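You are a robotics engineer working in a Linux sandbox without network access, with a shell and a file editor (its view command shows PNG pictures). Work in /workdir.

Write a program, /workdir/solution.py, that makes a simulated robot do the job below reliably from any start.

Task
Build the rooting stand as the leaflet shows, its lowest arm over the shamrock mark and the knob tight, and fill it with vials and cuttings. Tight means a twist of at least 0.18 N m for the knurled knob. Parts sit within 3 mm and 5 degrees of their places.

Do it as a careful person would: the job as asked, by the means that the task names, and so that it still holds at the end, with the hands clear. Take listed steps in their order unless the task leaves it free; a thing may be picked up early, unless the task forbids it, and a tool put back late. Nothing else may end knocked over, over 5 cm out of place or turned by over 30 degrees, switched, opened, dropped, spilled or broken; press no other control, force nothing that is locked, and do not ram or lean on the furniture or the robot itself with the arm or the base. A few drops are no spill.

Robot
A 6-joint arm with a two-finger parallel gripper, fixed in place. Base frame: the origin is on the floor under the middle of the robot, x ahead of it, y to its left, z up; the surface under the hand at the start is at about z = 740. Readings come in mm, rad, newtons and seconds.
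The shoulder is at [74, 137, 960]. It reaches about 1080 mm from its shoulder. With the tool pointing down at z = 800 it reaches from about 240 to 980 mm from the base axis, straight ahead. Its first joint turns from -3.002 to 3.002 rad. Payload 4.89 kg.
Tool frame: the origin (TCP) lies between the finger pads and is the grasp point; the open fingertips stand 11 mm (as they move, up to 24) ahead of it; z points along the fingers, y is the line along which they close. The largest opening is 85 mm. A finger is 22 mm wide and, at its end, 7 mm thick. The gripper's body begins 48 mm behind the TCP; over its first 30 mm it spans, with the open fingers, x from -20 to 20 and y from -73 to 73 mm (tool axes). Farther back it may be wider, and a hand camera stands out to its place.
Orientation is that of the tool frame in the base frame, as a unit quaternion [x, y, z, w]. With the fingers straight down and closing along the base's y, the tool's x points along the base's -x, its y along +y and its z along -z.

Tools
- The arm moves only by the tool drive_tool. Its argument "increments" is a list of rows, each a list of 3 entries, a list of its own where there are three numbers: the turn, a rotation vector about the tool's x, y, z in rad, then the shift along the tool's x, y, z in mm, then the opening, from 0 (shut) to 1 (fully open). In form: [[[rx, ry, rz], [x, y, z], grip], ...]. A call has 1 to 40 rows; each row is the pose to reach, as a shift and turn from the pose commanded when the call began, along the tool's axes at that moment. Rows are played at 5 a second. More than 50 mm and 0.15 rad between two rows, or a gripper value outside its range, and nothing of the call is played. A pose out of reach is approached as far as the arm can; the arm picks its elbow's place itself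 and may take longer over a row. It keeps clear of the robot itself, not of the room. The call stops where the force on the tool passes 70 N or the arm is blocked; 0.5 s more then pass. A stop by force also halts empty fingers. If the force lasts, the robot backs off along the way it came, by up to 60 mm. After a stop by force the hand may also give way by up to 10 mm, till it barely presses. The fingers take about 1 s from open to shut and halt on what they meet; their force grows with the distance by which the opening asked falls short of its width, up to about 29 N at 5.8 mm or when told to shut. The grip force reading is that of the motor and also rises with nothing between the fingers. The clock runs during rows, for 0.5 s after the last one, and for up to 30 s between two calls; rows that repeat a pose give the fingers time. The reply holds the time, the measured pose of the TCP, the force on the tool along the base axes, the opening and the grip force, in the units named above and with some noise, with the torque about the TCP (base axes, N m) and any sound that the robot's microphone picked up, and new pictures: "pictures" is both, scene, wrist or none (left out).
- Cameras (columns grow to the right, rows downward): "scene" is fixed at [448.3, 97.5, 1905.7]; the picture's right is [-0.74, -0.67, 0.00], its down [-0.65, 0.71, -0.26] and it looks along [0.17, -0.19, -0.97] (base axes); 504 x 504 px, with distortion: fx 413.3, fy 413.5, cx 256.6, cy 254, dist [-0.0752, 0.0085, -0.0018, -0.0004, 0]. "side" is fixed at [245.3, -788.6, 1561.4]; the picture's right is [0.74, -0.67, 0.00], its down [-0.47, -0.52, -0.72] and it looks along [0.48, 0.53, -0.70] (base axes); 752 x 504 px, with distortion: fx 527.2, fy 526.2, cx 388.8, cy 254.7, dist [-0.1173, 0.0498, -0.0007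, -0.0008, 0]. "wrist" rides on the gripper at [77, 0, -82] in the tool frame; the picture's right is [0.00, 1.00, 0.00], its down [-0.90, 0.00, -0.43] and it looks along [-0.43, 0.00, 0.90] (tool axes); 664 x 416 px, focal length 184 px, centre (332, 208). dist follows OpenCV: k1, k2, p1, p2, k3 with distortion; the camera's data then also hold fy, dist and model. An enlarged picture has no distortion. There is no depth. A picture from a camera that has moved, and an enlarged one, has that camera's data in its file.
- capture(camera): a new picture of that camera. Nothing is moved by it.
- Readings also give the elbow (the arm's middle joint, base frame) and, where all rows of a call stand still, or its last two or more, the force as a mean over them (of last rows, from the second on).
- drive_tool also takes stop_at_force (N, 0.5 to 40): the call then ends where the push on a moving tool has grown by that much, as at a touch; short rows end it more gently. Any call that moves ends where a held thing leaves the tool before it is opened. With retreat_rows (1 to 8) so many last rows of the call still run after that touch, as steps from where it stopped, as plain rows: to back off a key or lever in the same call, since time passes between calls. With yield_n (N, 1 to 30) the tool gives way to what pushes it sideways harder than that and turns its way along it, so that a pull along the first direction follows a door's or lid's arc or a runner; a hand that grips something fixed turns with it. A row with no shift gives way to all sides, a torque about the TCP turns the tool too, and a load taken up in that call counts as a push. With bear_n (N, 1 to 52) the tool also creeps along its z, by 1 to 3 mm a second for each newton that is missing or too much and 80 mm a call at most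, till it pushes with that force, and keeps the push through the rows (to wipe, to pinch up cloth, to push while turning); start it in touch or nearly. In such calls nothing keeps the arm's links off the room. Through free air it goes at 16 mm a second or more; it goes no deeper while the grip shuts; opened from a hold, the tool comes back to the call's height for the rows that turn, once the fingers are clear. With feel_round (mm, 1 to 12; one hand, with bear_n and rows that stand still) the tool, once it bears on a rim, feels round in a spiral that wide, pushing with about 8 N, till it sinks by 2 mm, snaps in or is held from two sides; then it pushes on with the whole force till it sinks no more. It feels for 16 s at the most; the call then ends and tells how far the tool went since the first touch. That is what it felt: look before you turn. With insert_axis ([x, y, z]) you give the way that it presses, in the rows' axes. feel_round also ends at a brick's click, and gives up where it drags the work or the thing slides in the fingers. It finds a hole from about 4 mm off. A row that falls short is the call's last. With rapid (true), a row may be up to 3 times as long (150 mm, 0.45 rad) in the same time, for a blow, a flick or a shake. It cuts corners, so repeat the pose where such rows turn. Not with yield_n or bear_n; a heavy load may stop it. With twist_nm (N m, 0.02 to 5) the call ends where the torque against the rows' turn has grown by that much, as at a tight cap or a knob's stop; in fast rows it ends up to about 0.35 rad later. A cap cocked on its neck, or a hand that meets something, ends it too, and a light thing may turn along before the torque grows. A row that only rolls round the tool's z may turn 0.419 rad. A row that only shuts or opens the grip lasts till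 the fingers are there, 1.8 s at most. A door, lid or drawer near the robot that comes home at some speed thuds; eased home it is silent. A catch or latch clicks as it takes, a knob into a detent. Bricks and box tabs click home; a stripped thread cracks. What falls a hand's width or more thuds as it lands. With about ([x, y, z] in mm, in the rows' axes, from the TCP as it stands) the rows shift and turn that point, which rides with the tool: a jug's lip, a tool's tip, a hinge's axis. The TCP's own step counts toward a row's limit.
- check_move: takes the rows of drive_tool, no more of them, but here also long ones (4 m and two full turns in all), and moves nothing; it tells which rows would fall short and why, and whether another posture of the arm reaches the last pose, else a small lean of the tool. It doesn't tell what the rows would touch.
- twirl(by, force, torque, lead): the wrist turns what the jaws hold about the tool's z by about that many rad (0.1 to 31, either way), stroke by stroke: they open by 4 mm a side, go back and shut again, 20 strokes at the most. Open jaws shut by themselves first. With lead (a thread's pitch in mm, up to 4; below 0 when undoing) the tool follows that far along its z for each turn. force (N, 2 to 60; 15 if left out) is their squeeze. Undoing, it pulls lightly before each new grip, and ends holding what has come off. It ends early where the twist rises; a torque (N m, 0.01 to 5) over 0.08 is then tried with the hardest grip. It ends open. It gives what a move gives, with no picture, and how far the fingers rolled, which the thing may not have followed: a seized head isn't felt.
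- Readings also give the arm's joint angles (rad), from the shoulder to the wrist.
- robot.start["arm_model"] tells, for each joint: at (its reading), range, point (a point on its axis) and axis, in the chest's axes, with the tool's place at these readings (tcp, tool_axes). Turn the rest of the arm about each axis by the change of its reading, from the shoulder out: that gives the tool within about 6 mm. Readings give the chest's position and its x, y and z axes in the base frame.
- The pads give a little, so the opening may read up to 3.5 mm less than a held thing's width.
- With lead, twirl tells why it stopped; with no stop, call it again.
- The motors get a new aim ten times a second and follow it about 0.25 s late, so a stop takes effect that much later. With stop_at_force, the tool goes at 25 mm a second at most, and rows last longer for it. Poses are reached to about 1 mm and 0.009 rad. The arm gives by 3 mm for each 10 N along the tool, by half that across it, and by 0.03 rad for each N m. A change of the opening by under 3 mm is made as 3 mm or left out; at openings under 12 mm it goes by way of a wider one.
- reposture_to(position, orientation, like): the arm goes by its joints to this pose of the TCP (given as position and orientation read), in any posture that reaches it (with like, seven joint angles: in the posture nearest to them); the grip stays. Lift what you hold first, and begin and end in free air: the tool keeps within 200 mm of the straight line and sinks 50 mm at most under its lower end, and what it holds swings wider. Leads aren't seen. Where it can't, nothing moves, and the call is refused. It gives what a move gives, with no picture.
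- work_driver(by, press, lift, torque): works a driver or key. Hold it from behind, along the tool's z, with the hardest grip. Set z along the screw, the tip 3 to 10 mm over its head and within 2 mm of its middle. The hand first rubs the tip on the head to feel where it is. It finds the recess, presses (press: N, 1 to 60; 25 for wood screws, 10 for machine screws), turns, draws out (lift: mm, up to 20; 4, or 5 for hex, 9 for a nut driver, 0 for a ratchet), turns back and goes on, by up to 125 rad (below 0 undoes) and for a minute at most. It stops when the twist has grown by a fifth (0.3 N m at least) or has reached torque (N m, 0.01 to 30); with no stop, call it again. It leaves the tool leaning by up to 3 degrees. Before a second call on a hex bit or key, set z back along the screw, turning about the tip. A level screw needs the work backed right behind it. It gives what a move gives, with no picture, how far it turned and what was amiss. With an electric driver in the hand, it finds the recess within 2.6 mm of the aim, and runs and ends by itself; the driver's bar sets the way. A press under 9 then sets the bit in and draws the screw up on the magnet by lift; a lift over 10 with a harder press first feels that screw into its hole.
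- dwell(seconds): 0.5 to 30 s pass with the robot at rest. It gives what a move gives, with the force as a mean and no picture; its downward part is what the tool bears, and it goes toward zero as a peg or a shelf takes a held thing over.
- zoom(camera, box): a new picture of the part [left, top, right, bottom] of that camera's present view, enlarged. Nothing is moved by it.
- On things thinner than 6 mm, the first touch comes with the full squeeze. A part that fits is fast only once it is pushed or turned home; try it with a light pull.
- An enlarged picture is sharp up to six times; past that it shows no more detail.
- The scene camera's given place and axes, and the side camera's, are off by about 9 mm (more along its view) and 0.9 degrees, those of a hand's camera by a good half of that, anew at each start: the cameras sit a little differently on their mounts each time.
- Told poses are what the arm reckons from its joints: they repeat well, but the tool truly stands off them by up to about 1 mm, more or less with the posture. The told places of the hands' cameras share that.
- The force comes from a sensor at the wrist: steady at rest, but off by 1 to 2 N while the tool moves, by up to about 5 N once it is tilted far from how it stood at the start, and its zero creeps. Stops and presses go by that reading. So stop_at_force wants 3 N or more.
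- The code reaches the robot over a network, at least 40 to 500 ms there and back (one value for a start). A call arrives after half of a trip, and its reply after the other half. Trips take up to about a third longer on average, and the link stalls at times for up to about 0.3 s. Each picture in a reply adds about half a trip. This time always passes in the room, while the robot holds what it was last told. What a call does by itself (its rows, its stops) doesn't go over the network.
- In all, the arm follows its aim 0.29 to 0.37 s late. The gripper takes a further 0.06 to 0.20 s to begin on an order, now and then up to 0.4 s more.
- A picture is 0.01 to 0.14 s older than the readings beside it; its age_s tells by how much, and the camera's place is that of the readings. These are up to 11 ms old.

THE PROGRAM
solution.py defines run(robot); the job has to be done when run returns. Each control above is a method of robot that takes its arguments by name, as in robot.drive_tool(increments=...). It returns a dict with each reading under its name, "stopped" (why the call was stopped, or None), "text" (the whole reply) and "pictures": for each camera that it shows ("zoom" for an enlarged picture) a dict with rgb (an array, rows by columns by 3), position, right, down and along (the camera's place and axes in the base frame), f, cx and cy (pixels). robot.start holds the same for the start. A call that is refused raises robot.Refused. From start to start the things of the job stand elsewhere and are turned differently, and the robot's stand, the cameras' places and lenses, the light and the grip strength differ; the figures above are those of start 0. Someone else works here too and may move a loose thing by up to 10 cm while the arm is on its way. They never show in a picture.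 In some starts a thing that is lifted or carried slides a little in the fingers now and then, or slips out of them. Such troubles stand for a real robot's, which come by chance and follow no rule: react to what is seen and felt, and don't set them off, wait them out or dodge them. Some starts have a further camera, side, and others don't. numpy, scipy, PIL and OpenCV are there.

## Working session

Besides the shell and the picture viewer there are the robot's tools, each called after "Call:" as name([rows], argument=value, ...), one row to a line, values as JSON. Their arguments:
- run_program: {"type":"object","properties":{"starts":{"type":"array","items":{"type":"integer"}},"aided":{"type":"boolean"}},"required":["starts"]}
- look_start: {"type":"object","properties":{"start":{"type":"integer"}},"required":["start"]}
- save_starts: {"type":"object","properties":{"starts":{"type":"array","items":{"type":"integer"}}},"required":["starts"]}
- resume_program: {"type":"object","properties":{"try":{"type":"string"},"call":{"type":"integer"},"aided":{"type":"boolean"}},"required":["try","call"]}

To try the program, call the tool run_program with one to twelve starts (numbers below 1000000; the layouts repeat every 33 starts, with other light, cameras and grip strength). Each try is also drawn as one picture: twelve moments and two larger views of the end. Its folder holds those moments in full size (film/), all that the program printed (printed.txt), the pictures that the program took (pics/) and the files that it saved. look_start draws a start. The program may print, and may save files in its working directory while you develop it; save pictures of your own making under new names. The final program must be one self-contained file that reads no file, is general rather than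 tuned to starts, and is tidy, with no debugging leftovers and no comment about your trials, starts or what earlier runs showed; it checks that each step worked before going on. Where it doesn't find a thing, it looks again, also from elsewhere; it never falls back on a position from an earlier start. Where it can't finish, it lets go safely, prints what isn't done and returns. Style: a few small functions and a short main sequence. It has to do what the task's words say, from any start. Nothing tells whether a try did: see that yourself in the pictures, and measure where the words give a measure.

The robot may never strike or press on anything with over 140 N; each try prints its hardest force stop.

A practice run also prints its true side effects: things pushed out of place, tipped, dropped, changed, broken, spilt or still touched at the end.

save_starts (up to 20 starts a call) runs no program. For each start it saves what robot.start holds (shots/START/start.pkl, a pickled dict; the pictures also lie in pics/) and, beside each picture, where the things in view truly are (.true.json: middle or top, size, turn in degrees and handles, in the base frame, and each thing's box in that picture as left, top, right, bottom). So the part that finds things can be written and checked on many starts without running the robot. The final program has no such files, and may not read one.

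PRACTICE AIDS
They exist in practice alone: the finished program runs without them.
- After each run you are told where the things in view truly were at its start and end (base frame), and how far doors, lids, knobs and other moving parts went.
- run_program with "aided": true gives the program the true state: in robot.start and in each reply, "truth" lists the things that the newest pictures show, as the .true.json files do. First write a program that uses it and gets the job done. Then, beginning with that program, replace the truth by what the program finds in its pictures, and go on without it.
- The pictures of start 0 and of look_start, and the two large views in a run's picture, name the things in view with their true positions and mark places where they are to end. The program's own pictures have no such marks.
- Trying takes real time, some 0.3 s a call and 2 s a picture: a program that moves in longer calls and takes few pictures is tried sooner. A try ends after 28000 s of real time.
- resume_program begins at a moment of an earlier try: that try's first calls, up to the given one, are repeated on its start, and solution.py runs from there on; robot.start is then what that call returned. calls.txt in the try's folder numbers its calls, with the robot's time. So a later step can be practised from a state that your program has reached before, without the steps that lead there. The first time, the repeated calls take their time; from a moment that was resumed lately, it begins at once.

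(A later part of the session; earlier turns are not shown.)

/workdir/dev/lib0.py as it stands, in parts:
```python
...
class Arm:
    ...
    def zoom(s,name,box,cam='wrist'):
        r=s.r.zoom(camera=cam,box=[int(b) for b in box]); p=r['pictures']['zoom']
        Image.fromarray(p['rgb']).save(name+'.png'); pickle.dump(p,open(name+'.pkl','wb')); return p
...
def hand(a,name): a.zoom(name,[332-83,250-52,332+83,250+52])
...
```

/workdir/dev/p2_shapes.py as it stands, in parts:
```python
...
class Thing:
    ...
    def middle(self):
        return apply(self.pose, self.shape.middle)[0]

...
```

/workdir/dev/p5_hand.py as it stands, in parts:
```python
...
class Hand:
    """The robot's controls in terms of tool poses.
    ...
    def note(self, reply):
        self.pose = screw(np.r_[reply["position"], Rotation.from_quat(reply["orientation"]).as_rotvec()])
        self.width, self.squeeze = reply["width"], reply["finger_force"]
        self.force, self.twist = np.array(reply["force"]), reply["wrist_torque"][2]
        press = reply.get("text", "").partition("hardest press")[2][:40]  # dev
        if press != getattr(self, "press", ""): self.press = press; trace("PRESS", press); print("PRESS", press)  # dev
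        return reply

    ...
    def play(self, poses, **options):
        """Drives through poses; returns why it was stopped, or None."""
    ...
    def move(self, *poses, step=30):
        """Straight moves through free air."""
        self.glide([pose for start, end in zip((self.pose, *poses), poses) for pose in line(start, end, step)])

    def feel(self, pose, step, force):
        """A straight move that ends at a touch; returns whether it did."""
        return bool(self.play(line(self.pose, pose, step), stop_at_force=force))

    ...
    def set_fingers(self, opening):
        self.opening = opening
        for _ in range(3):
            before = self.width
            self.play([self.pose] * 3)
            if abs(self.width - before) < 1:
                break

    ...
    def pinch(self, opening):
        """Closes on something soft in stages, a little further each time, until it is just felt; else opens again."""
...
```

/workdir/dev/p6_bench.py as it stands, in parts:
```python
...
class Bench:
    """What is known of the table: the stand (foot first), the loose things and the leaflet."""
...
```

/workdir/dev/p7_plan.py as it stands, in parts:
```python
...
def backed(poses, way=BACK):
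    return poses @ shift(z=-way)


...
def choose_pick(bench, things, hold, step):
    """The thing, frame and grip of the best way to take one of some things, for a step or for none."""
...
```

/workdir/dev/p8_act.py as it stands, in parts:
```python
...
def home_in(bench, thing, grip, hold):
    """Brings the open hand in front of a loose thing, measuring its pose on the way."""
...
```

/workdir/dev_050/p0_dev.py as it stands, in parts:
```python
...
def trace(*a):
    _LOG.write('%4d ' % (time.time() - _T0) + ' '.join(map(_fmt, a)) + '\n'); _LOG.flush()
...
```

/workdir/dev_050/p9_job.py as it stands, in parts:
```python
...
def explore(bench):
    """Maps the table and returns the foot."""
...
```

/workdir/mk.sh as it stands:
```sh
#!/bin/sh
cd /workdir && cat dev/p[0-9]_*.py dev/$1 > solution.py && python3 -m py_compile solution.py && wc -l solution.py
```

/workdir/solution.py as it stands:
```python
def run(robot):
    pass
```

```bash
cd /workdir && cat > dev/t54.py <<'E'
import re,glob,numpy as np,collections
for f in sorted(glob.glob('runs/052_start*/pinch.txt')):
    cur=None
    for l in list(open(f))+['CUT']:
        if l.startswith('CUT'):
            if cur: print(f[5:-10],name,{v:''.join(cur[v]) for v in sorted(cur)})
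            cur=collections.defaultdict(list); name=l.strip(); continue
        p=l.split(); w,fo=map(float,re.match(r'([\d.]+)/([\d.]+)',p[1]).groups())
        cur[p[0]].append('A' if 'A' in p[1] else 'a' if 'A' in l else '.')
rows=[]
for f in sorted(glob.glob('runs/0[4-5]*_start*/trace.txt')):
    L=[l for l in open(f) if ' view ' not in l]; tilt=None;k=0
    for i,l in enumerate(L):
        m=re.search(r'choice (\w+).* tilt (-?\d+)',l)
        if m: kind,tilt,k=m[1],int(m[2]),0
        m=re.match(r'\s*\d+ pinch ([\d.]+) ([\d.]+) (.*)',l)
        if m and all('play' in x for x in L[i-4:i]):
            P=[re.search(r' w ([\d.]+) ([\d.]+) t ([\d.]+)(.*)',x) for x in L[i-4:i]]
            w=[float(p[1]) for p in P]
            rows.append((f[5:-10],kind,tilt,k,w,'left' in P[3][4])); k+=1
c=collections.defaultdict(list)
for r in rows: c[(r[2]>0,min(r[3],1),r[1])].append(r[5])
for k in sorted(c): print(k,len(c[k]),np.mean(c[k]).round(2))
c=collections.defaultdict(list)
for r in rows:
    if r[3]==0: c[round(r[4][2]*2.5)/2.5].append(r[5])
for k in sorted(c): print(k,len(c[k]),np.mean(c[k]).round(2))
c=collections.defaultdict(list)
for r in rows:
    if r[3]==0: c[r[2]].append(r[5])
for k in sorted(c): print('tilt',k,len(c[k]),np.mean(c[k]).round(2))
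for r in rows[-60:]: print(r)
E
python3 dev/t54.py
```

```text
052_start100 CUT purple [511. 479. 771.] {'0': '...A..', '1': 'aAA...', '2': 'a.Aa..', '3': 'A.....', '4': '.AA...', '5': 'AA....'}
052_start100 CUT spider [635. 243. 755.] {'0': '.A....', '1': 'AA....', '2': '.a....', '3': '....A.', '4': 'A.....', '5': 'A.....'}
052_start100 CUT spider [339. 206. 756.] {'0': '..A.AA', '1': 'AA.a.A', '2': 'a.Aa..', '3': 'AA.A.A', '4': 'A.AA.A', '5': 'A.A..A'}
052_start105 CUT purple [759. 188. 754.] {'0': '.A....', '1': '.....A', '2': 'A.....', '3': '......', '4': '......', '5': 'A.....'}
052_start105 CUT purple [ 902. -202.  754.] {'0': '......', '1': 'a.....', '2': '.....a', '3': '......', '4': '.....A', '5': '......'}
052_start105 CUT spider [ 292. -148.  755.] {'0': '...A.A', '1': '....AA', '2': 'A.aAaa', '3': '.....A', '4': 'A.AAAA', '5': '..AA.A'}
052_start117 CUT purple [515. 395. 755.] {'0': 'A.....', '1': '......', '2': 'A.....', '3': '......', '4': '......', '5': '......'}
052_start117 CUT spider [693. 120. 756.] {'0': '......', '1': 'A.....', '2': '......', '3': '......', '4': 'A.....', '5': '......'}
052_start117 CUT spider [523. 236. 756.] {'0': '..AA..', '1': '.A.a..', '2': 'a.....', '3': 'A.....', '4': 'A.....', '5': 'A.....'}
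052_start72 CUT purple [ 902. -201.  756.] {'0': 'A.....', '1': '......', '2': '......', '3': '......', '4': '......', '5': '......'}
(False, 0, 'purple') 52 0.25
(False, 0, 'spider') 50 0.2
(False, 1, 'purple') 14 0.21
(False, 1, 'spider') 8 0.0
(True, 0, 'purple') 32 0.41
(True, 0, 'spider') 31 0.35
(True, 1, 'purple') 3 0.0
(True, 1, 'spider') 2 0.5
27.6 5 0.2
28.0 82 0.45
28.4 48 0.19
28.8 30 0.0
tilt -117 1 0.0
tilt -108 2 0.5
tilt -99 6 0.17
tilt -90 5 0.6
tilt -81 6 0.33
tilt -72 60 0.22
tilt -63 19 0.16
tilt -54 3 0.0
tilt 54 1 0.0
tilt 63 4 0.25
tilt 72 6 0.33
tilt 81 29 0.38
tilt 90 12 0.58
tilt 99 5 0.0
tilt 108 1 1.0
tilt 117 4 0.25
tilt 126 1 1.0
('053_start106', 'spider', 81, 1, [40.5, 31.2, 27.2, 24.8], True)
('053_start106', 'purple', 81, 0, [40.5, 31.2, 28.4, 24.8], False)
('053_start106', 'purple', 99, 0, [40.5, 31.2, 28.4, 24.8], False)
('053_start107', 'spider', -63, 0, [40.4, 31.6, 28.4, 24.8], False)
('053_start107', 'purple', -72, 0, [39.6, 31.6, 28.8, 25.2], False)
('053_start107', 'spider', 90, 0, [40.0, 32.0, 28.1, 25.6], True)
('053_start107', 'purple', -72, 0, [40.0, 32.0, 28.1, 25.2], False)
('053_start109', 'spider', -72, 0, [39.9, 31.9, 28.1, 25.1], False)
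('053_start109', 'spider', -72, 1, [39.9, 31.2, 28.1, 24.3], False)
('053_start109', 'purple', -72, 0, [40.3, 31.2, 28.5, 24.7], False)
('053_start109', 'spider', -63, 0, [40.3, 31.5, 28.9, 24.7], False)
('053_start109', 'purple', 126, 0, [39.5, 31.5, 27.7, 25.5], True)
('053_start109', 'purple', -72, 0, [39.9, 31.9, 28.1, 25.1], False)
('053_start109', 'purple', -72, 1, [39.9, 31.2, 28.1, 24.3], False)
('053_start111', 'spider', 117, 0, [39.5, 31.9, 27.9, 25.6], False)
('053_start111', 'purple', -99, 0, [39.5, 31.5, 28.9, 25.3], False)
('053_start111', 'spider', -72, 0, [40.1, 31.9, 27.9, 25.3], True)
('053_start111', 'purple', 81, 0, [40.5, 31.2, 28.3, 24.9], False)
('053_start111', 'spider', -99, 0, [39.5, 31.5, 28.9, 25.3], False)
('053_start111', 'purple', -72, 0, [40.1, 31.9, 27.9, 25.6], True)
('053_start112', 'spider', -72, 0, [39.6, 31.7, 28.8, 25.2], False)
('053_start112', 'purple', 81, 0, [40.1, 31.9, 28.1, 25.2], False)
('053_start112', 'spider', 63, 0, [40.1, 31.9, 28.1, 25.2], True)
('053_start112', 'purple', -117, 0, [40.3, 31.2, 28.3, 24.7], False)
('053_start112', 'purple', -72, 0, [40.8, 31.7, 28.8, 25.2], False)
('053_start113', 'spider', -72, 0, [39.9, 32.1, 27.9, 25.2], False)
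('053_start113', 'purple', -72, 0, [39.9, 32.1, 27.9, 25.2], False)
('053_start113', 'spider', -99, 0, [39.9, 32.1, 27.9, 25.2], True)
('053_start113', 'spider', -63, 0, [40.5, 32.4, 28.5, 25.2], False)
('053_start113', 'spider', -63, 1, [40.5, 31.2, 28.5, 24.3], False)
('053_start113', 'purple', -81, 0, [40.5, 31.5, 28.5, 25.2], False)
('053_start116', 'spider', -72, 0, [39.7, 31.6, 28.8, 24.8], False)
('053_start116', 'purple', -72, 0, [40.0, 31.6, 27.9, 25.1], False)
('053_start116', 'spider', 72, 0, [40.0, 31.9, 27.9, 25.1], False)
('053_start116', 'purple', 81, 0, [40.0, 31.9, 27.9, 25.1], True)
('053_start116', 'purple', 81, 1, [40.3, 31.3, 27.3, 24.5], False)
('053_start118', 'spider', -72, 0, [40.3, 31.7, 28.4, 24.8], False)
('053_start118', 'purple', -54, 0, [39.6, 31.7, 28.7, 25.1], False)
('053_start118', 'spider', -81, 0, [39.9, 32.0, 28.1, 25.1], False)
('053_start118', 'spider', -81, 1, [39.9, 30.7, 28.1, 24.4], False)
('053_start118', 'purple', 90, 0, [40.3, 32.3, 28.4, 25.1], True)
('053_start118', 'purple', 90, 1, [40.3, 31.4, 28.4, 24.8], False)
('053_start150', 'spider', -72, 0, [40.0, 32.1, 28.0, 25.2], False)
('053_start150', 'purple', -63, 0, [40.0, 32.1, 28.4, 24.8], True)
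('053_start150', 'purple', -63, 1, [39.6, 31.6, 27.6, 26.0], True)
('053_start150', 'purple', -63, 0, [40.5, 31.6, 28.4, 24.4], False)
('053_start150', 'purple', -63, 1, [40.5, 31.6, 27.6, 24.8], False)
('053_start150', 'purple', -63, 0, [40.5, 31.6, 28.4, 24.8], False)
('053_start150', 'purple', -63, 1, [40.7, 31.6, 27.6, 24.8], False)
('053_start150', 'purple', -63, 2, [39.6, 30.8, 27.6, 23.9], False)
('053_start150', 'spider', -72, 0, [40.0, 32.1, 27.6, 25.2], False)
('053_start150', 'purple', 81, 0, [40.0, 32.1, 28.0, 28.0], True)
('053_start99', 'spider', 72, 0, [40.0, 32.1, 28.0, 24.8], True)
('053_start99', 'purple', -72, 0, [40.0, 32.1, 28.0, 25.2], False)
('053_start99', 'spider', -90, 0, [40.0, 32.1, 28.0, 24.8], True)
('053_start99', 'spider', -63, 0, [40.0, 32.1, 28.0, 25.2], False)
('053_start99', 'spider', 63, 0, [40.0, 32.1, 28.0, 25.2], False)
('053_start99', 'purple', -108, 0, [40.5, 32.3, 28.4, 26.0], True)
('053_start99', 'purple', -72, 0, [40.0, 31.6, 27.6, 25.2], False)
('055_start106', 'purple', 81, 0, [40.5, 31.2, 28.4, 24.8], False)
```

```bash
cd /workdir && cat > dev/main_pinch2.py <<'E'


def run(robot):
    global _BENCH
    bench = _BENCH = Bench(Hand(robot)); hand = bench.hand
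    out = open("pinch.txt", "w"); t0 = [0]
    def fmt(r): return "%.2f:%.1f/%.1f%s" % (r["clock"] - t0[0], r["width"], r["finger_force"], "A" if r["stopped"] else "") if "width" in r else str(list(r))
    def rows(openings, dz=0.0):
        r = robot.drive_tool(increments=[[[0, 0, 0], [0, 0, dz], o / OPEN] for o in openings]); hand.note(r)
        return fmt(r)
    def peek():
        return fmt(robot.zoom(camera="wrist", box=[300, 150, 364, 190]))
    def trial(k, dz):
        a = [rows([40] * 2), rows([31.7] * 2), rows([28.2] * 2, -dz)]
        t0[0] = robot.dwell(seconds=0.5)["clock"]
        print(k, dz, *[x.split(":")[1] for x in a], "|", rows([24.7], dz), *[peek() for _ in range(9)], "|", rows([24.7] * 2), file=out, flush=True)
    for k in range(6):
        trial(k, (1.2, 2.5, 5)[k % 3])
    explore(bench)
    for thing in sorted([t for t in bench.loose if t.kind in CUTTINGS], key=lambda t: t.middle[0])[:2]:
        try:
            hold = HOLDS[thing.kind]
            thing, frame, grip = choose_pick(bench, [thing], hold, None)
            if thing is None: continue
            thing.pose, hand.opening = frame, hold.opening
            home_in(bench, thing, grip, hold)
            tool = thing.pose @ grip
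            hand.move(backed(tool, 30)); hand.feel(tool, 4, 5)
            print("CUT", thing.kind, thing.middle.round(), file=out)
            for k in range(16):
                hand.opening = 40; hand.play([tool] * 2)
                trial(k, 2.5)
            hand.set_fingers(40); hand.move(backed(hand.pose), step=10)
        except Setback as e:
            print(e)
E
./mk.sh main_pinch2.py
```

```text
1725 solution.py
```

Call:
run_program(starts=[105])

```text
start 105: the program ran to its end; ended at 482 s after 663 calls; force stops 0; side effects: none; picture: runs/057_start105/film.png
truly, at the start (base frame, mm): marble foot middle [675.0, 275.0, 838.0], turned -89.0 degrees; foot collar middle [587.0, 112.0, 746.0], turned 84.0 degrees; long sleeve middle [843.0, 602.0, 760.0], turned 17.0 degrees; oak arm middle [544.0, 637.0, 746.0], turned -166.0 degrees; spacer ring middle [319.0, 404.0, 748.0], turned 102.0 degrees; oak arm middle [626.0, 406.0, 746.0], turned 158.0 degrees; spacer ring middle [745.0, 403.0, 748.0], turned -29.0 degrees; oak arm middle [665.0, 561.0, 746.0], turned 61.0 degrees; spacer ring middle [901.0, 529.0, 748.0], turned 146.0 degrees; oak arm middle [512.0, 350.0, 746.0], turned 112.0 degrees; top washer middle [521.0, 526.0, 744.0], turned 12.0 degrees; blue vial middle [436.0, 258.0, 776.0], turned 5.0 degrees; spider plantlet middle [293.0, -148.0, 754.0], turned 108.0 degrees; blue vial middle [582.0, 21.0, 776.0], turned -154.0 degrees; purple cutting middle [759.0, 188.0, 757.0], turned -170.0 degrees; blue vial middle [872.0, -53.0, 776.0], turned -81.0 degrees
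truly, at the end (base frame, mm): marble foot middle [675.0, 275.0, 838.0], turned -89.0 degrees; foot collar middle [587.0, 112.0, 746.0], turned 84.0 degrees; long sleeve middle [843.0, 602.0, 760.0], turned 17.0 degrees; oak arm middle [544.0, 637.0, 746.0], turned -166.0 degrees; spacer ring middle [319.0, 404.0, 748.0], turned 102.0 degrees; oak arm middle [626.0, 406.0, 746.0], turned 158.0 degrees; spacer ring middle [745.0, 403.0, 748.0], turned -29.0 degrees; oak arm middle [665.0, 561.0, 746.0], turned 61.0 degrees; spacer ring middle [901.0, 529.0, 748.0], turned 146.0 degrees; oak arm middle [512.0, 350.0, 746.0], turned 112.0 degrees; top washer middle [521.0, 526.0, 744.0], turned 12.0 degrees; blue vial middle [436.0, 258.0, 776.0], turned 5.0 degrees; spider plantlet middle [277.0, -157.0, 753.0], turned 116.0 degrees; blue vial middle [582.0, 21.0, 776.0], turned -154.0 degrees; purple cutting middle [759.0, 188.0, 757.0], turned -170.0 degrees; blue vial middle [872.0, -53.0, 776.0], turned -81.0 degrees
```

```bash
cd /workdir && cat runs/057_start105/pinch.txt
```

```text
0 1.2 40.4/0.0 31.2/0.1 28.4/0.0 | 0.90:25.2/0.1 ['stopped', 'text', '10.37 times; it has an f, cx and cy of its own', 'pictures'] ['stopped', 'text', '10.37 times; it has an f, cx and cy of its own', 'pictures'] ['stopped', 'text', '10.37 times; it has an f, cx and cy of its own', 'pictures'] ['stopped', 'text', '10.37 times; it has an f, cx and cy of its own', 'pictures'] ['stopped', 'text', '10.37 times; it has an f, cx and cy of its own', 'pictures'] ['stopped', 'text', '10.37 times; it has an f, cx and cy of its own', 'pictures'] ['stopped', 'text', '10.37 times; it has an f, cx and cy of its own', 'pictures'] ['stopped', 'text', '10.37 times; it has an f, cx and cy of its own',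 'pictures'] ['stopped', 'text', '10.37 times; it has an f, cx and cy of its own', 'pictures'] | 3.00:25.2/0.2
1 2.5 40.4/0.0 32.4/0.1 28.4/0.0 | 1.40:25.2/0.1 ['stopped', 'text', '10.37 times; it has an f, cx and cy of its own', 'pictures'] ['stopped', 'text', '10.37 times; it has an f, cx and cy of its own', 'pictures'] ['stopped', 'text', '10.37 times; it has an f, cx and cy of its own', 'pictures'] ['stopped', 'text', '10.37 times; it has an f, cx and cy of its own', 'pictures'] ['stopped', 'text', '10.37 times; it has an f, cx and cy of its own', 'pictures'] ['stopped', 'text', '10.37 times; it has an f, cx and cy of its own', 'pictures'] ['stopped', 'text', '10.37 times; it has an f, cx and cy of its own', 'pictures'] ['stopped', 'text', '10.37 times; it has an f, cx and cy of its own', 'pictures'] ['stopped', 'text', '10.37 times; it has an f, cx and cy of its own', 'pictures'] | 3.70:25.2/0.1
2 5 40.4/0.0 32.4/0.1 28.4/0.0 | 1.40:25.2/0.0 ['stopped', 'text', '10.37 times; it has an f, cx and cy of its own', 'pictures'] ['stopped', 'text', '10.37 times; it has an f, cx and cy of its own', 'pictures'] ['stopped', 'text', '10.37 times; it has an f, cx and cy of its own', 'pictures'] ['stopped', 'text', '10.37 times; it has an f, cx and cy of its own', 'pictures'] ['stopped', 'text', '10.37 times; it has an f, cx and cy of its own', 'pictures'] ['stopped', 'text', '10.37 times; it has an f, cx and cy of its own', 'pictures'] ['stopped', 'text', '10.37 times; it has an f, cx and cy of its own', 'pictures'] ['stopped', 'text', '10.37 times; it has an f, cx and cy of its own', 'pictures'] ['stopped', 'text', '10.37 times; it has an f, cx and cy of its own', 'pictures'] | 3.60:25.2/0.1
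3 1.2 40.4/0.2 32.4/0.1 28.0/0.1 | 1.50:25.2/0.0 ['stopped', 'text', '10.37 times; it has an f, cx and cy of its own', 'pictures'] ['stopped', 'text', '10.37 times; it has an f, cx and cy of its own', 'pictures'] ['stopped', 'text', '10.37 times; it has an f, cx and cy of its own', 'pictures'] ['stopped', 'text', '10.37 times; it has an f, cx and cy of its own', 'pictures'] ['stopped', 'text', '10.37 times; it has an f, cx and cy of its own', 'pictures'] ['stopped', 'text', '10.37 times; it has an f, cx and cy of its own', 'pictures'] ['stopped', 'text', '10.37 times; it has an f, cx and cy of its own', 'pictures'] ['stopped', 'text', '10.37 times; it has an f, cx and cy of its own', 'pictures'] ['stopped', 'text', '10.37 times; it has an f, cx and cy of its own', 'pictures'] | 3.70:25.2/0.1
4 2.5 40.0/0.1 32.0/0.0 28.0/0.0 | 1.40:25.2/0.1 ['stopped', 'text', '10.37 times; it has an f, cx and cy of its own', 'pictures'] ['stopped', 'text', '10.37 times; it has an f, cx and cy of its own', 'pictures'] ['stopped', 'text', '10.37 times; it has an f, cx and cy of its own', 'pictures'] ['stopped', 'text', '10.37 times; it has an f, cx and cy of its own', 'pictures'] ['stopped', 'text', '10.37 times; it has an f, cx and cy of its own', 'pictures'] ['stopped', 'text', '10.37 times; it has an f, cx and cy of its own', 'pictures'] ['stopped', 'text', '10.37 times; it has an f, cx and cy of its own', 'pictures'] ['stopped', 'text', '10.37 times; it has an f, cx and cy of its own', 'pictures'] ['stopped', 'text', '10.37 times; it has an f, cx and cy of its own', 'pictures'] | 3.70:25.2/0.1
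5 5 40.0/0.0 32.0/0.1 28.0/0.0 | 1.50:25.2/0.0 ['stopped', 'text', '10.37 times; it has an f, cx and cy of its own', 'pictures'] ['stopped', 'text', '10.37 times; it has an f, cx and cy of its own', 'pictures'] ['stopped', 'text', '10.37 times; it has an f, cx and cy of its own', 'pictures'] ['stopped', 'text', '10.37 times; it has an f, cx and cy of its own', 'pictures'] ['stopped', 'text', '10.37 times; it has an f, cx and cy of its own', 'pictures'] ['stopped', 'text', '10.37 times; it has an f, cx and cy of its own', 'pictures'] ['stopped', 'text', '10.37 times; it has an f, cx and cy of its own', 'pictures'] ['stopped', 'text', '10.37 times; it has an f, cx and cy of its own', 'pictures'] ['stopped', 'text', '10.37 times; it has an f, cx and cy of its own', 'pictures'] | 3.60:25.2/0.0
CUT spider [ 292. -149.  757.]
0 2.5 39.6/0.1 31.6/0.1 28.8/0.0 | 1.50:25.2/1.1 ['stopped', 'text', '10.37 times; it has an f, cx and cy of its own', 'pictures'] ['stopped', 'text', '10.37 times; it has an f, cx and cy of its own', 'pictures'] ['stopped', 'text', '10.37 times; it has an f, cx and cy of its own', 'pictures'] ['stopped', 'text', '10.37 times; it has an f, cx and cy of its own', 'pictures'] ['stopped', 'text', '10.37 times; it has an f, cx and cy of its own', 'pictures'] ['stopped', 'text', '10.37 times; it has an f, cx and cy of its own', 'pictures'] ['stopped', 'text', '10.37 times; it has an f, cx and cy of its own', 'pictures'] ['stopped', 'text', '10.37 times; it has an f, cx and cy of its own', 'pictures'] ['stopped', 'text', '10.37 times; it has an f, cx and cy of its own', 'pictures'] | 3.60:25.2/0.5
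1 2.5 40.0/0.1 32.0/0.1 28.0/0.0 | 1.60:25.2/0.1 ['stopped', 'text', '10.37 times; it has an f, cx and cy of its own', 'pictures'] ['stopped', 'text', '10.37 times; it has an f, cx and cy of its own', 'pictures'] ['stopped', 'text', '10.37 times; it has an f, cx and cy of its own', 'pictures'] ['stopped', 'text', '10.37 times; it has an f, cx and cy of its own', 'pictures'] ['stopped', 'text', '10.37 times; it has an f, cx and cy of its own', 'pictures'] ['stopped', 'text', '10.37 times; it has an f, cx and cy of its own', 'pictures'] ['stopped', 'text', '10.37 times; it has an f, cx and cy of its own', 'pictures'] ['stopped', 'text', '10.37 times; it has an f, cx and cy of its own', 'pictures'] ['stopped', 'text', '10.37 times; it has an f, cx and cy of its own', 'pictures'] | 3.70:25.2/0.7
2 2.5 40.0/0.1 32.0/0.1 28.0/0.1 | 1.50:25.2/1.4 ['stopped', 'text', '10.37 times; it has an f, cx and cy of its own', 'pictures'] ['stopped', 'text', '10.37 times; it has an f, cx and cy of its own', 'pictures'] ['stopped', 'text', '10.37 times; it has an f, cx and cy of its own', 'pictures'] ['stopped', 'text', '10.37 times; it has an f, cx and cy of its own', 'pictures'] ['stopped', 'text', '10.37 times; it has an f, cx and cy of its own', 'pictures'] ['stopped', 'text', '10.37 times; it has an f, cx and cy of its own', 'pictures'] ['stopped', 'text', '10.37 times; it has an f, cx and cy of its own', 'pictures'] ['stopped', 'text', '10.37 times; it has an f, cx and cy of its own', 'pictures'] ['stopped', 'text', '10.37 times; it has an f, cx and cy of its own', 'pictures'] | 3.70:25.2/0.6
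3 2.5 40.0/0.0 32.0/0.1 28.0/0.1 | 1.50:25.2/1.9 ['stopped', 'text', '10.37 times; it has an f, cx and cy of its own', 'pictures'] ['stopped', 'text', '10.37 times; it has an f, cx and cy of its own', 'pictures'] ['stopped', 'text', '10.37 times; it has an f, cx and cy of its own', 'pictures'] ['stopped', 'text', '10.37 times; it has an f, cx and cy of its own', 'pictures'] ['stopped', 'text', '10.37 times; it has an f, cx and cy of its own', 'pictures'] ['stopped', 'text', '10.37 times; it has an f, cx and cy of its own', 'pictures'] ['stopped', 'text', '10.37 times; it has an f, cx and cy of its own', 'pictures'] ['stopped', 'text', '10.37 times; it has an f, cx and cy of its own', 'pictures'] ['stopped', 'text', '10.37 times; it has an f, cx and cy of its own', 'pictures'] | 3.10:25.2/1.5A
4 2.5 40.0/0.0 32.0/0.1 28.0/0.1 | 1.50:25.6/1.5 ['stopped', 'text', '10.37 times; it has an f, cx and cy of its own', 'pictures'] ['stopped', 'text', '10.37 times; it has an f, cx and cy of its own', 'pictures'] ['stopped', 'text', '10.37 times; it has an f, cx and cy of its own', 'pictures'] ['stopped', 'text', '10.37 times; it has an f, cx and cy of its own', 'pictures'] ['stopped', 'text', '10.37 times; it has an f, cx and cy of its own', 'pictures'] ['stopped', 'text', '10.37 times; it has an f, cx and cy of its own', 'pictures'] ['stopped', 'text', '10.37 times; it has an f, cx and cy of its own', 'pictures'] ['stopped', 'text', '10.37 times; it has an f, cx and cy of its own', 'pictures'] ['stopped', 'text', '10.37 times; it has an f, cx and cy of its own', 'pictures'] | 3.70:25.2/1.2
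5 2.5 40.0/0.1 32.0/0.0 28.0/0.1 | 1.50:33.2/0.0 ['stopped', 'text', '10.37 times; it has an f, cx and cy of its own', 'pictures'] ['stopped', 'text', '10.37 times; it has an f, cx and cy of its own', 'pictures'] ['stopped', 'text', '10.37 times; it has an f, cx and cy of its own', 'pictures'] ['stopped', 'text', '10.37 times; it has an f, cx and cy of its own', 'pictures'] ['stopped', 'text', '10.37 times; it has an f, cx and cy of its own', 'pictures'] ['stopped', 'text', '10.37 times; it has an f, cx and cy of its own', 'pictures'] ['stopped', 'text', '10.37 times; it has an f, cx and cy of its own', 'pictures'] ['stopped', 'text', '10.37 times; it has an f, cx and cy of its own', 'pictures'] ['stopped', 'text', '10.37 times; it has an f, cx and cy of its own', 'pictures'] | 3.10:25.2/0.9A
6 2.5 40.0/0.0 31.6/0.0 28.0/0.1 | 1.40:25.6/0.4 ['stopped', 'text', '10.37 times; it has an f, cx and cy of its own', 'pictures'] ['stopped', 'text', '10.37 times; it has an f, cx and cy of its own', 'pictures'] ['stopped', 'text', '10.37 times; it has an f, cx and cy of its own', 'pictures'] ['stopped', 'text', '10.37 times; it has an f, cx and cy of its own', 'pictures'] ['stopped', 'text', '10.37 times; it has an f, cx and cy of its own', 'pictures'] ['stopped', 'text', '10.37 times; it has an f, cx and cy of its own', 'pictures'] ['stopped', 'text', '10.37 times; it has an f, cx and cy of its own', 'pictures'] ['stopped', 'text', '10.37 times; it has an f, cx and cy of its own', 'pictures'] ['stopped', 'text', '10.37 times; it has an f, cx and cy of its own', 'pictures'] | 3.60:25.2/0.5
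7 2.5 40.0/0.1 32.0/0.1 28.0/0.0 | 1.70:26.0/1.8A ['stopped', 'text', '10.37 times; it has an f, cx and cy of its own', 'pictures'] ['stopped', 'text', '10.37 times; it has an f, cx and cy of its own', 'pictures'] ['stopped', 'text', '10.37 times; it has an f, cx and cy of its own', 'pictures'] ['stopped', 'text', '10.37 times; it has an f, cx and cy of its own', 'pictures'] ['stopped', 'text', '10.37 times; it has an f, cx and cy of its own', 'pictures'] ['stopped', 'text', '10.37 times; it has an f, cx and cy of its own', 'pictures'] ['stopped', 'text', '10.37 times; it has an f, cx and cy of its own', 'pictures'] ['stopped', 'text', '10.37 times; it has an f, cx and cy of its own', 'pictures'] ['stopped', 'text', '10.37 times; it has an f, cx and cy of its own', 'pictures'] | 3.80:25.2/0.9
8 2.5 40.0/0.1 32.0/0.0 28.0/0.2 | 1.80:28.0/0.9A ['stopped', 'text', '10.37 times; it has an f, cx and cy of its own', 'pictures'] ['stopped', 'text', '10.37 times; it has an f, cx and cy of its own', 'pictures'] ['stopped', 'text', '10.37 times; it has an f, cx and cy of its own', 'pictures'] ['stopped', 'text', '10.37 times; it has an f, cx and cy of its own', 'pictures'] ['stopped', 'text', '10.37 times; it has an f, cx and cy of its own', 'pictures'] ['stopped', 'text', '10.37 times; it has an f, cx and cy of its own', 'pictures'] ['stopped', 'text', '10.37 times; it has an f, cx and cy of its own', 'pictures'] ['stopped', 'text', '10.37 times; it has an f, cx and cy of its own', 'pictures'] ['stopped', 'text', '10.37 times; it has an f, cx and cy of its own', 'pictures'] | 4.00:25.2/1.0
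9 2.5 40.0/0.0 32.0/0.0 28.0/0.1 | 1.50:26.0/3.6A ['stopped', 'text', '10.37 times; it has an f, cx and cy of its own', 'pictures'] ['stopped', 'text', '10.37 times; it has an f, cx and cy of its own', 'pictures'] ['stopped', 'text', '10.37 times; it has an f, cx and cy of its own', 'pictures'] ['stopped', 'text', '10.37 times; it has an f, cx and cy of its own', 'pictures'] ['stopped', 'text', '10.37 times; it has an f, cx and cy of its own', 'pictures'] ['stopped', 'text', '10.37 times; it has an f, cx and cy of its own', 'pictures'] ['stopped', 'text', '10.37 times; it has an f, cx and cy of its own', 'pictures'] ['stopped', 'text', '10.37 times; it has an f, cx and cy of its own', 'pictures'] ['stopped', 'text', '10.37 times; it has an f, cx and cy of its own', 'pictures'] | 3.70:25.2/0.7
10 2.5 40.0/0.2 32.0/0.2 28.0/0.0 | 1.80:30.0/0.7A ['stopped', 'text', '10.37 times; it has an f, cx and cy of its own', 'pictures'] ['stopped', 'text', '10.37 times; it has an f, cx and cy of its own', 'pictures'] ['stopped', 'text', '10.37 times; it has an f, cx and cy of its own', 'pictures'] ['stopped', 'text', '10.37 times; it has an f, cx and cy of its own', 'pictures'] ['stopped', 'text', '10.37 times; it has an f, cx and cy of its own', 'pictures'] ['stopped', 'text', '10.37 times; it has an f, cx and cy of its own', 'pictures'] ['stopped', 'text', '10.37 times; it has an f, cx and cy of its own', 'pictures'] ['stopped', 'text', '10.37 times; it has an f, cx and cy of its own', 'pictures'] ['stopped', 'text', '10.37 times; it has an f, cx and cy of its own', 'pictures'] | 4.00:25.2/0.7
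11 2.5 40.0/0.0 32.0/0.1 28.0/0.1 | 1.70:26.0/2.3A ['stopped', 'text', '10.37 times; it has an f, cx and cy of its own', 'pictures'] ['stopped', 'text', '10.37 times; it has an f, cx and cy of its own', 'pictures'] ['stopped', 'text', '10.37 times; it has an f, cx and cy of its own', 'pictures'] ['stopped', 'text', '10.37 times; it has an f, cx and cy of its own', 'pictures'] ['stopped', 'text', '10.37 times; it has an f, cx and cy of its own', 'pictures'] ['stopped', 'text', '10.37 times; it has an f, cx and cy of its own', 'pictures'] ['stopped', 'text', '10.37 times; it has an f, cx and cy of its own', 'pictures'] ['stopped', 'text', '10.37 times; it has an f, cx and cy of its own', 'pictures'] ['stopped', 'text', '10.37 times; it has an f, cx and cy of its own', 'pictures'] | 3.80:25.2/1.2
12 2.5 40.0/0.0 32.0/0.1 28.0/0.1 | 1.60:21.6/17.0 ['stopped', 'text', '10.37 times; it has an f, cx and cy of its own', 'pictures'] ['stopped', 'text', '10.37 times; it has an f, cx and cy of its own', 'pictures'] ['stopped', 'text', '10.37 times; it has an f, cx and cy of its own', 'pictures'] ['stopped', 'text', '10.37 times; it has an f, cx and cy of its own', 'pictures'] ['stopped', 'text', '10.37 times; it has an f, cx and cy of its own', 'pictures'] ['stopped', 'text', '10.37 times; it has an f, cx and cy of its own', 'pictures'] ['stopped', 'text', '10.37 times; it has an f, cx and cy of its own', 'pictures'] ['stopped', 'text', '10.37 times; it has an f, cx and cy of its own', 'pictures'] ['stopped', 'text', '10.37 times; it has an f, cx and cy of its own', 'pictures'] | 3.30:25.2/0.3A
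< truncated 601 characters > its own', 'pictures'] ['stopped', 'text', '10.37 times; it has an f, cx and cy of its own', 'pictures'] ['stopped', 'text', '10.37 times; it has an f, cx and cy of its own', 'pictures'] | 3.60:25.6/0.6
14 2.5 40.4/0.1 31.6/0.1 28.4/0.1 | 1.50:24.8/0.8 ['stopped', 'text', '10.37 times; it has an f, cx and cy of its own', 'pictures'] ['stopped', 'text', '10.37 times; it has an f, cx and cy of its own', 'pictures'] ['stopped', 'text', '10.37 times; it has an f, cx and cy of its own', 'pictures'] ['stopped', 'text', '10.37 times; it has an f, cx and cy of its own', 'pictures'] ['stopped', 'text', '10.37 times; it has an f, cx and cy of its own', 'pictures'] ['stopped', 'text', '10.37 times; it has an f, cx and cy of its own', 'pictures'] ['stopped', 'text', '10.37 times; it has an f, cx and cy of its own', 'pictures'] ['stopped', 'text', '10.37 times; it has an f, cx and cy of its own', 'pictures'] ['stopped', 'text', '10.37 times; it has an f, cx and cy of its own', 'pictures'] | 3.70:24.8/1.0
15 2.5 39.6/0.0 31.6/0.1 28.8/0.0 | 1.50:25.2/0.3 ['stopped', 'text', '10.37 times; it has an f, cx and cy of its own', 'pictures'] ['stopped', 'text', '10.37 times; it has an f, cx and cy of its own', 'pictures'] ['stopped', 'text', '10.37 times; it has an f, cx and cy of its own', 'pictures'] ['stopped', 'text', '10.37 times; it has an f, cx and cy of its own', 'pictures'] ['stopped', 'text', '10.37 times; it has an f, cx and cy of its own', 'pictures'] ['stopped', 'text', '10.37 times; it has an f, cx and cy of its own', 'pictures'] ['stopped', 'text', '10.37 times; it has an f, cx and cy of its own', 'pictures'] ['stopped', 'text', '10.37 times; it has an f, cx and cy of its own', 'pictures'] ['stopped', 'text', '10.37 times; it has an f, cx and cy of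 its own', 'pictures'] | 3.60:25.2/0.5
CUT spider [ 381. -117.  756.]
0 2.5 40.0/0.0 32.0/0.1 28.0/0.1 | 1.80:26.0/1.6A ['stopped', 'text', '10.37 times; it has an f, cx and cy of its own', 'pictures'] ['stopped', 'text', '10.37 times; it has an f, cx and cy of its own', 'pictures'] ['stopped', 'text', '10.37 times; it has an f, cx and cy of its own', 'pictures'] ['stopped', 'text', '10.37 times; it has an f, cx and cy of its own', 'pictures'] ['stopped', 'text', '10.37 times; it has an f, cx and cy of its own', 'pictures'] ['stopped', 'text', '10.37 times; it has an f, cx and cy of its own', 'pictures'] ['stopped', 'text', '10.37 times; it has an f, cx and cy of its own', 'pictures'] ['stopped', 'text', '10.37 times; it has an f, cx and cy of its own', 'pictures'] ['stopped', 'text', '10.37 times; it has an f, cx and cy of its own', 'pictures'] | 3.90:25.6/1.0
1 2.5 40.4/0.1 31.2/0.0 28.4/0.1 | 1.50:24.8/1.3 ['stopped', 'text', '10.37 times; it has an f, cx and cy of its own', 'pictures'] ['stopped', 'text', '10.37 times; it has an f, cx and cy of its own', 'pictures'] ['stopped', 'text', '10.37 times; it has an f, cx and cy of its own', 'pictures'] ['stopped', 'text', '10.37 times; it has an f, cx and cy of its own', 'pictures'] ['stopped', 'text', '10.37 times; it has an f, cx and cy of its own', 'pictures'] ['stopped', 'text', '10.37 times; it has an f, cx and cy of its own', 'pictures'] ['stopped', 'text', '10.37 times; it has an f, cx and cy of its own', 'pictures'] ['stopped', 'text', '10.37 times; it has an f, cx and cy of its own', 'pictures'] ['stopped', 'text', '10.37 times; it has an f, cx and cy of its own', 'pictures'] | 3.60:24.8/0.8
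2 2.5 39.6/0.1 31.6/0.1 28.8/0.0 | 1.50:25.2/1.0 ['stopped', 'text', '10.37 times; it has an f, cx and cy of its own', 'pictures'] ['stopped', 'text', '10.37 times; it has an f, cx and cy of its own', 'pictures'] ['stopped', 'text', '10.37 times; it has an f, cx and cy of its own', 'pictures'] ['stopped', 'text', '10.37 times; it has an f, cx and cy of its own', 'pictures'] ['stopped', 'text', '10.37 times; it has an f, cx and cy of its own', 'pictures'] ['stopped', 'text', '10.37 times; it has an f, cx and cy of its own', 'pictures'] ['stopped', 'text', '10.37 times; it has an f, cx and cy of its own', 'pictures'] ['stopped', 'text', '10.37 times; it has an f, cx and cy of its own', 'pictures'] ['stopped', 'text', '10.37 times; it has an f, cx and cy of its own', 'pictures'] | 3.70:25.2/0.5
3 2.5 40.0/0.1 32.0/0.1 28.0/0.0 | 1.50:34.4/0.1 ['stopped', 'text', '10.37 times; it has an f, cx and cy of its own', 'pictures'] ['stopped', 'text', '10.37 times; it has an f, cx and cy of its own', 'pictures'] ['stopped', 'text', '10.37 times; it has an f, cx and cy of its own', 'pictures'] ['stopped', 'text', '10.37 times; it has an f, cx and cy of its own', 'pictures'] ['stopped', 'text', '10.37 times; it has an f, cx and cy of its own', 'pictures'] ['stopped', 'text', '10.37 times; it has an f, cx and cy of its own', 'pictures'] ['stopped', 'text', '10.37 times; it has an f, cx and cy of its own', 'pictures'] ['stopped', 'text', '10.37 times; it has an f, cx and cy of its own', 'pictures'] ['stopped', 'text', '10.37 times; it has an f, cx and cy of its own', 'pictures'] | 3.20:25.6/0.1A
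4 2.5 40.4/0.0 31.6/0.0 28.4/0.0 | 1.50:25.2/1.2 ['stopped', 'text', '10.37 times; it has an f, cx and cy of its own', 'pictures'] ['stopped', 'text', '10.37 times; it has an f, cx and cy of its own', 'pictures'] ['stopped', 'text', '10.37 times; it has an f, cx and cy of its own', 'pictures'] ['stopped', 'text', '10.37 times; it has an f, cx and cy of its own', 'pictures'] ['stopped', 'text', '10.37 times; it has an f, cx and cy of its own', 'pictures'] ['stopped', 'text', '10.37 times; it has an f, cx and cy of its own', 'pictures'] ['stopped', 'text', '10.37 times; it has an f, cx and cy of its own', 'pictures'] ['stopped', 'text', '10.37 times; it has an f, cx and cy of its own', 'pictures'] ['stopped', 'text', '10.37 times; it has an f, cx and cy of its own', 'pictures'] | 3.80:25.2/1.1
5 2.5 40.0/0.1 31.6/0.1 27.6/0.0 | 1.50:25.2/1.3 ['stopped', 'text', '10.37 times; it has an f, cx and cy of its own', 'pictures'] ['stopped', 'text', '10.37 times; it has an f, cx and cy of its own', 'pictures'] ['stopped', 'text', '10.37 times; it has an f, cx and cy of its own', 'pictures'] ['stopped', 'text', '10.37 times; it has an f, cx and cy of its own', 'pictures'] ['stopped', 'text', '10.37 times; it has an f, cx and cy of its own', 'pictures'] ['stopped', 'text', '10.37 times; it has an f, cx and cy of its own', 'pictures'] ['stopped', 'text', '10.37 times; it has an f, cx and cy of its own', 'pictures'] ['stopped', 'text', '10.37 times; it has an f, cx and cy of its own', 'pictures'] ['stopped', 'text', '10.37 times; it has an f, cx and cy of its own', 'pictures'] | 3.70:25.2/0.4
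6 2.5 40.0/0.1 32.0/0.0 28.0/0.1 | 1.60:24.4/1.8 ['stopped', 'text', '10.37 times; it has an f, cx and cy of its own', 'pictures'] ['stopped', 'text', '10.37 times; it has an f, cx and cy of its own', 'pictures'] ['stopped', 'text', '10.37 times; it has an f, cx and cy of its own', 'pictures'] ['stopped', 'text', '10.37 times; it has an f, cx and cy of its own', 'pictures'] ['stopped', 'text', '10.37 times; it has an f, cx and cy of its own', 'pictures'] ['stopped', 'text', '10.37 times; it has an f, cx and cy of its own', 'pictures'] ['stopped', 'text', '10.37 times; it has an f, cx and cy of its own', 'pictures'] ['stopped', 'text', '10.37 times; it has an f, cx and cy of its own', 'pictures'] ['stopped', 'text', '10.37 times; it has an f, cx and cy of its own', 'pictures'] | 3.70:24.4/1.3
7 2.5 40.0/0.0 32.0/0.1 28.0/0.0 | 1.40:25.2/7.3 ['stopped', 'text', '10.37 times; it has an f, cx and cy of its own', 'pictures'] ['stopped', 'text', '10.37 times; it has an f, cx and cy of its own', 'pictures'] ['stopped', 'text', '10.37 times; it has an f, cx and cy of its own', 'pictures'] ['stopped', 'text', '10.37 times; it has an f, cx and cy of its own', 'pictures'] ['stopped', 'text', '10.37 times; it has an f, cx and cy of its own', 'pictures'] ['stopped', 'text', '10.37 times; it has an f, cx and cy of its own', 'pictures'] ['stopped', 'text', '10.37 times; it has an f, cx and cy of its own', 'pictures'] ['stopped', 'text', '10.37 times; it has an f, cx and cy of its own', 'pictures'] ['stopped', 'text', '10.37 times; it has an f, cx and cy of its own', 'pictures'] | 3.10:25.2/0.6A
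8 2.5 40.0/0.0 32.0/0.0 28.0/0.1 | 1.60:26.0/0.1A ['stopped', 'text', '10.37 times; it has an f, cx and cy of its own', 'pictures'] ['stopped', 'text', '10.37 times; it has an f, cx and cy of its own', 'pictures'] ['stopped', 'text', '10.37 times; it has an f, cx and cy of its own', 'pictures'] ['stopped', 'text', '10.37 times; it has an f, cx and cy of its own', 'pictures'] ['stopped', 'text', '10.37 times; it has an f, cx and cy of its own', 'pictures'] ['stopped', 'text', '10.37 times; it has an f, cx and cy of its own', 'pictures'] ['stopped', 'text', '10.37 times; it has an f, cx and cy of its own', 'pictures'] ['stopped', 'text', '10.37 times; it has an f, cx and cy of its own', 'pictures'] ['stopped', 'text', '10.37 times; it has an f, cx and cy of its own', 'pictures'] | 3.80:25.2/1.2
9 2.5 40.0/0.0 32.0/0.2 28.0/0.1 | 1.40:24.8/0.6 ['stopped', 'text', '10.37 times; it has an f, cx and cy of its own', 'pictures'] ['stopped', 'text', '10.37 times; it has an f, cx and cy of its own', 'pictures'] ['stopped', 'text', '10.37 times; it has an f, cx and cy of its own', 'pictures'] ['stopped', 'text', '10.37 times; it has an f, cx and cy of its own', 'pictures'] ['stopped', 'text', '10.37 times; it has an f, cx and cy of its own', 'pictures'] ['stopped', 'text', '10.37 times; it has an f, cx and cy of its own', 'pictures'] ['stopped', 'text', '10.37 times; it has an f, cx and cy of its own', 'pictures'] ['stopped', 'text', '10.37 times; it has an f, cx and cy of its own', 'pictures'] ['stopped', 'text', '10.37 times; it has an f, cx and cy of its own', 'pictures'] | 3.60:25.2/1.5
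10 2.5 40.0/0.0 31.6/0.1 27.6/0.2 | 1.50:25.2/0.8 ['stopped', 'text', '10.37 times; it has an f, cx and cy of its own', 'pictures'] ['stopped', 'text', '10.37 times; it has an f, cx and cy of its own', 'pictures'] ['stopped', 'text', '10.37 times; it has an f, cx and cy of its own', 'pictures'] ['stopped', 'text', '10.37 times; it has an f, cx and cy of its own', 'pictures'] ['stopped', 'text', '10.37 times; it has an f, cx and cy of its own', 'pictures'] ['stopped', 'text', '10.37 times; it has an f, cx and cy of its own', 'pictures'] ['stopped', 'text', '10.37 times; it has an f, cx and cy of its own', 'pictures'] ['stopped', 'text', '10.37 times; it has an f, cx and cy of its own', 'pictures'] ['stopped', 'text', '10.37 times; it has an f, cx and cy of its own', 'pictures'] | 3.70:25.2/1.0
11 2.5 40.0/0.0 32.0/0.1 28.0/0.1 | 1.50:24.4/1.8 ['stopped', 'text', '10.37 times; it has an f, cx and cy of its own', 'pictures'] ['stopped', 'text', '10.37 times; it has an f, cx and cy of its own', 'pictures'] ['stopped', 'text', '10.37 times; it has an f, cx and cy of its own', 'pictures'] ['stopped', 'text', '10.37 times; it has an f, cx and cy of its own', 'pictures'] ['stopped', 'text', '10.37 times; it has an f, cx and cy of its own', 'pictures'] ['stopped', 'text', '10.37 times; it has an f, cx and cy of its own', 'pictures'] ['stopped', 'text', '10.37 times; it has an f, cx and cy of its own', 'pictures'] ['stopped', 'text', '10.37 times; it has an f, cx and cy of its own', 'pictures'] ['stopped', 'text', '10.37 times; it has an f, cx and cy of its own', 'pictures'] | 3.70:24.4/1.4
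12 2.5 40.0/0.0 32.0/0.1 28.0/0.0 | 1.40:25.2/0.8 ['stopped', 'text', '10.37 times; it has an f, cx and cy of its own', 'pictures'] ['stopped', 'text', '10.37 times; it has an f, cx and cy of its own', 'pictures'] ['stopped', 'text', '10.37 times; it has an f, cx and cy of its own', 'pictures'] ['stopped', 'text', '10.37 times; it has an f, cx and cy of its own', 'pictures'] ['stopped', 'text', '10.37 times; it has an f, cx and cy of its own', 'pictures'] ['stopped', 'text', '10.37 times; it has an f, cx and cy of its own', 'pictures'] ['stopped', 'text', '10.37 times; it has an f, cx and cy of its own', 'pictures'] ['stopped', 'text', '10.37 times; it has an f, cx and cy of its own', 'pictures'] ['stopped', 'text', '10.37 times; it has an f, cx and cy of its own', 'pictures'] | 3.60:25.2/0.7
13 2.5 40.0/0.0 32.0/0.0 28.0/0.1 | 1.80:25.2/0.1A ['stopped', 'text', '10.37 times; it has an f, cx and cy of its own', 'pictures'] ['stopped', 'text', '10.37 times; it has an f, cx and cy of its own', 'pictures'] ['stopped', 'text', '10.37 times; it has an f, cx and cy of its own', 'pictures'] ['stopped', 'text', '10.37 times; it has an f, cx and cy of its own', 'pictures'] ['stopped', 'text', '10.37 times; it has an f, cx and cy of its own', 'pictures'] ['stopped', 'text', '10.37 times; it has an f, cx and cy of its own', 'pictures'] ['stopped', 'text', '10.37 times; it has an f, cx and cy of its own', 'pictures'] ['stopped', 'text', '10.37 times; it has an f, cx and cy of its own', 'pictures'] ['stopped', 'text', '10.37 times; it has an f, cx and cy of its own', 'pictures'] | 3.40:25.2/0.4A
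14 2.5 40.0/0.1 32.0/0.0 28.0/0.1 | 1.80:25.2/0.0A ['stopped', 'text', '10.37 times; it has an f, cx and cy of its own', 'pictures'] ['stopped', 'text', '10.37 times; it has an f, cx and cy of its own', 'pictures'] ['stopped', 'text', '10.37 times; it has an f, cx and cy of its own', 'pictures'] ['stopped', 'text', '10.37 times; it has an f, cx and cy of its own', 'pictures'] ['stopped', 'text', '10.37 times; it has an f, cx and cy of its own', 'pictures'] ['stopped', 'text', '10.37 times; it has an f, cx and cy of its own', 'pictures'] ['stopped', 'text', '10.37 times; it has an f, cx and cy of its own', 'pictures'] ['stopped', 'text', '10.37 times; it has an f, cx and cy of its own', 'pictures'] ['stopped', 'text', '10.37 times; it has an f, cx and cy of its own', 'pictures'] | 3.50:25.2/0.3A
15 2.5 40.4/0.1 31.2/0.0 28.4/0.0 | 1.40:24.8/0.7 ['stopped', 'text', '10.37 times; it has an f, cx and cy of its own', 'pictures'] ['stopped', 'text', '10.37 times; it has an f, cx and cy of its own', 'pictures'] ['stopped', 'text', '10.37 times; it has an f, cx and cy of its own', 'pictures'] ['stopped', 'text', '10.37 times; it has an f, cx and cy of its own', 'pictures'] ['stopped', 'text', '10.37 times; it has an f, cx and cy of its own', 'pictures'] ['stopped', 'text', '10.37 times; it has an f, cx and cy of its own', 'pictures'] ['stopped', 'text', '10.37 times; it has an f, cx and cy of its own', 'pictures'] ['stopped', 'text', '10.37 times; it has an f, cx and cy of its own', 'pictures'] ['stopped', 'text', '10.37 times; it has an f, cx and cy of its own', 'pictures'] | 3.60:24.8/0.8
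```

```bash
cd /workdir && cat > dev/main_pinch3.py <<'E'


def run(robot):
    out = open("pinch.txt", "w")
    def go(o, n=3):
        r = robot.drive_tool(increments=[[[0, 0, 0], [0, 0, 0], o / OPEN]] * n)
        return r["width"], r["clock"]
    rng = np.random.default_rng(1)
    for d in np.tile(np.arange(0.6, 7.01, 0.2), 4):
        go(40, 1); pre = rng.uniform(27, 30); w1, t1 = go(pre)
        w2, t2 = go(w1 - d); w3, t3 = go(w1 - d); w4, _ = go(w3)
        print("%.2f %.2f %.1f %.1f %.1f %.1f %.1f" % (d, pre, w1, w2, w3, w4, t2 - t1), file=out, flush=True)
E
./mk.sh main_pinch3.py
```

```text
1702 solution.py
```

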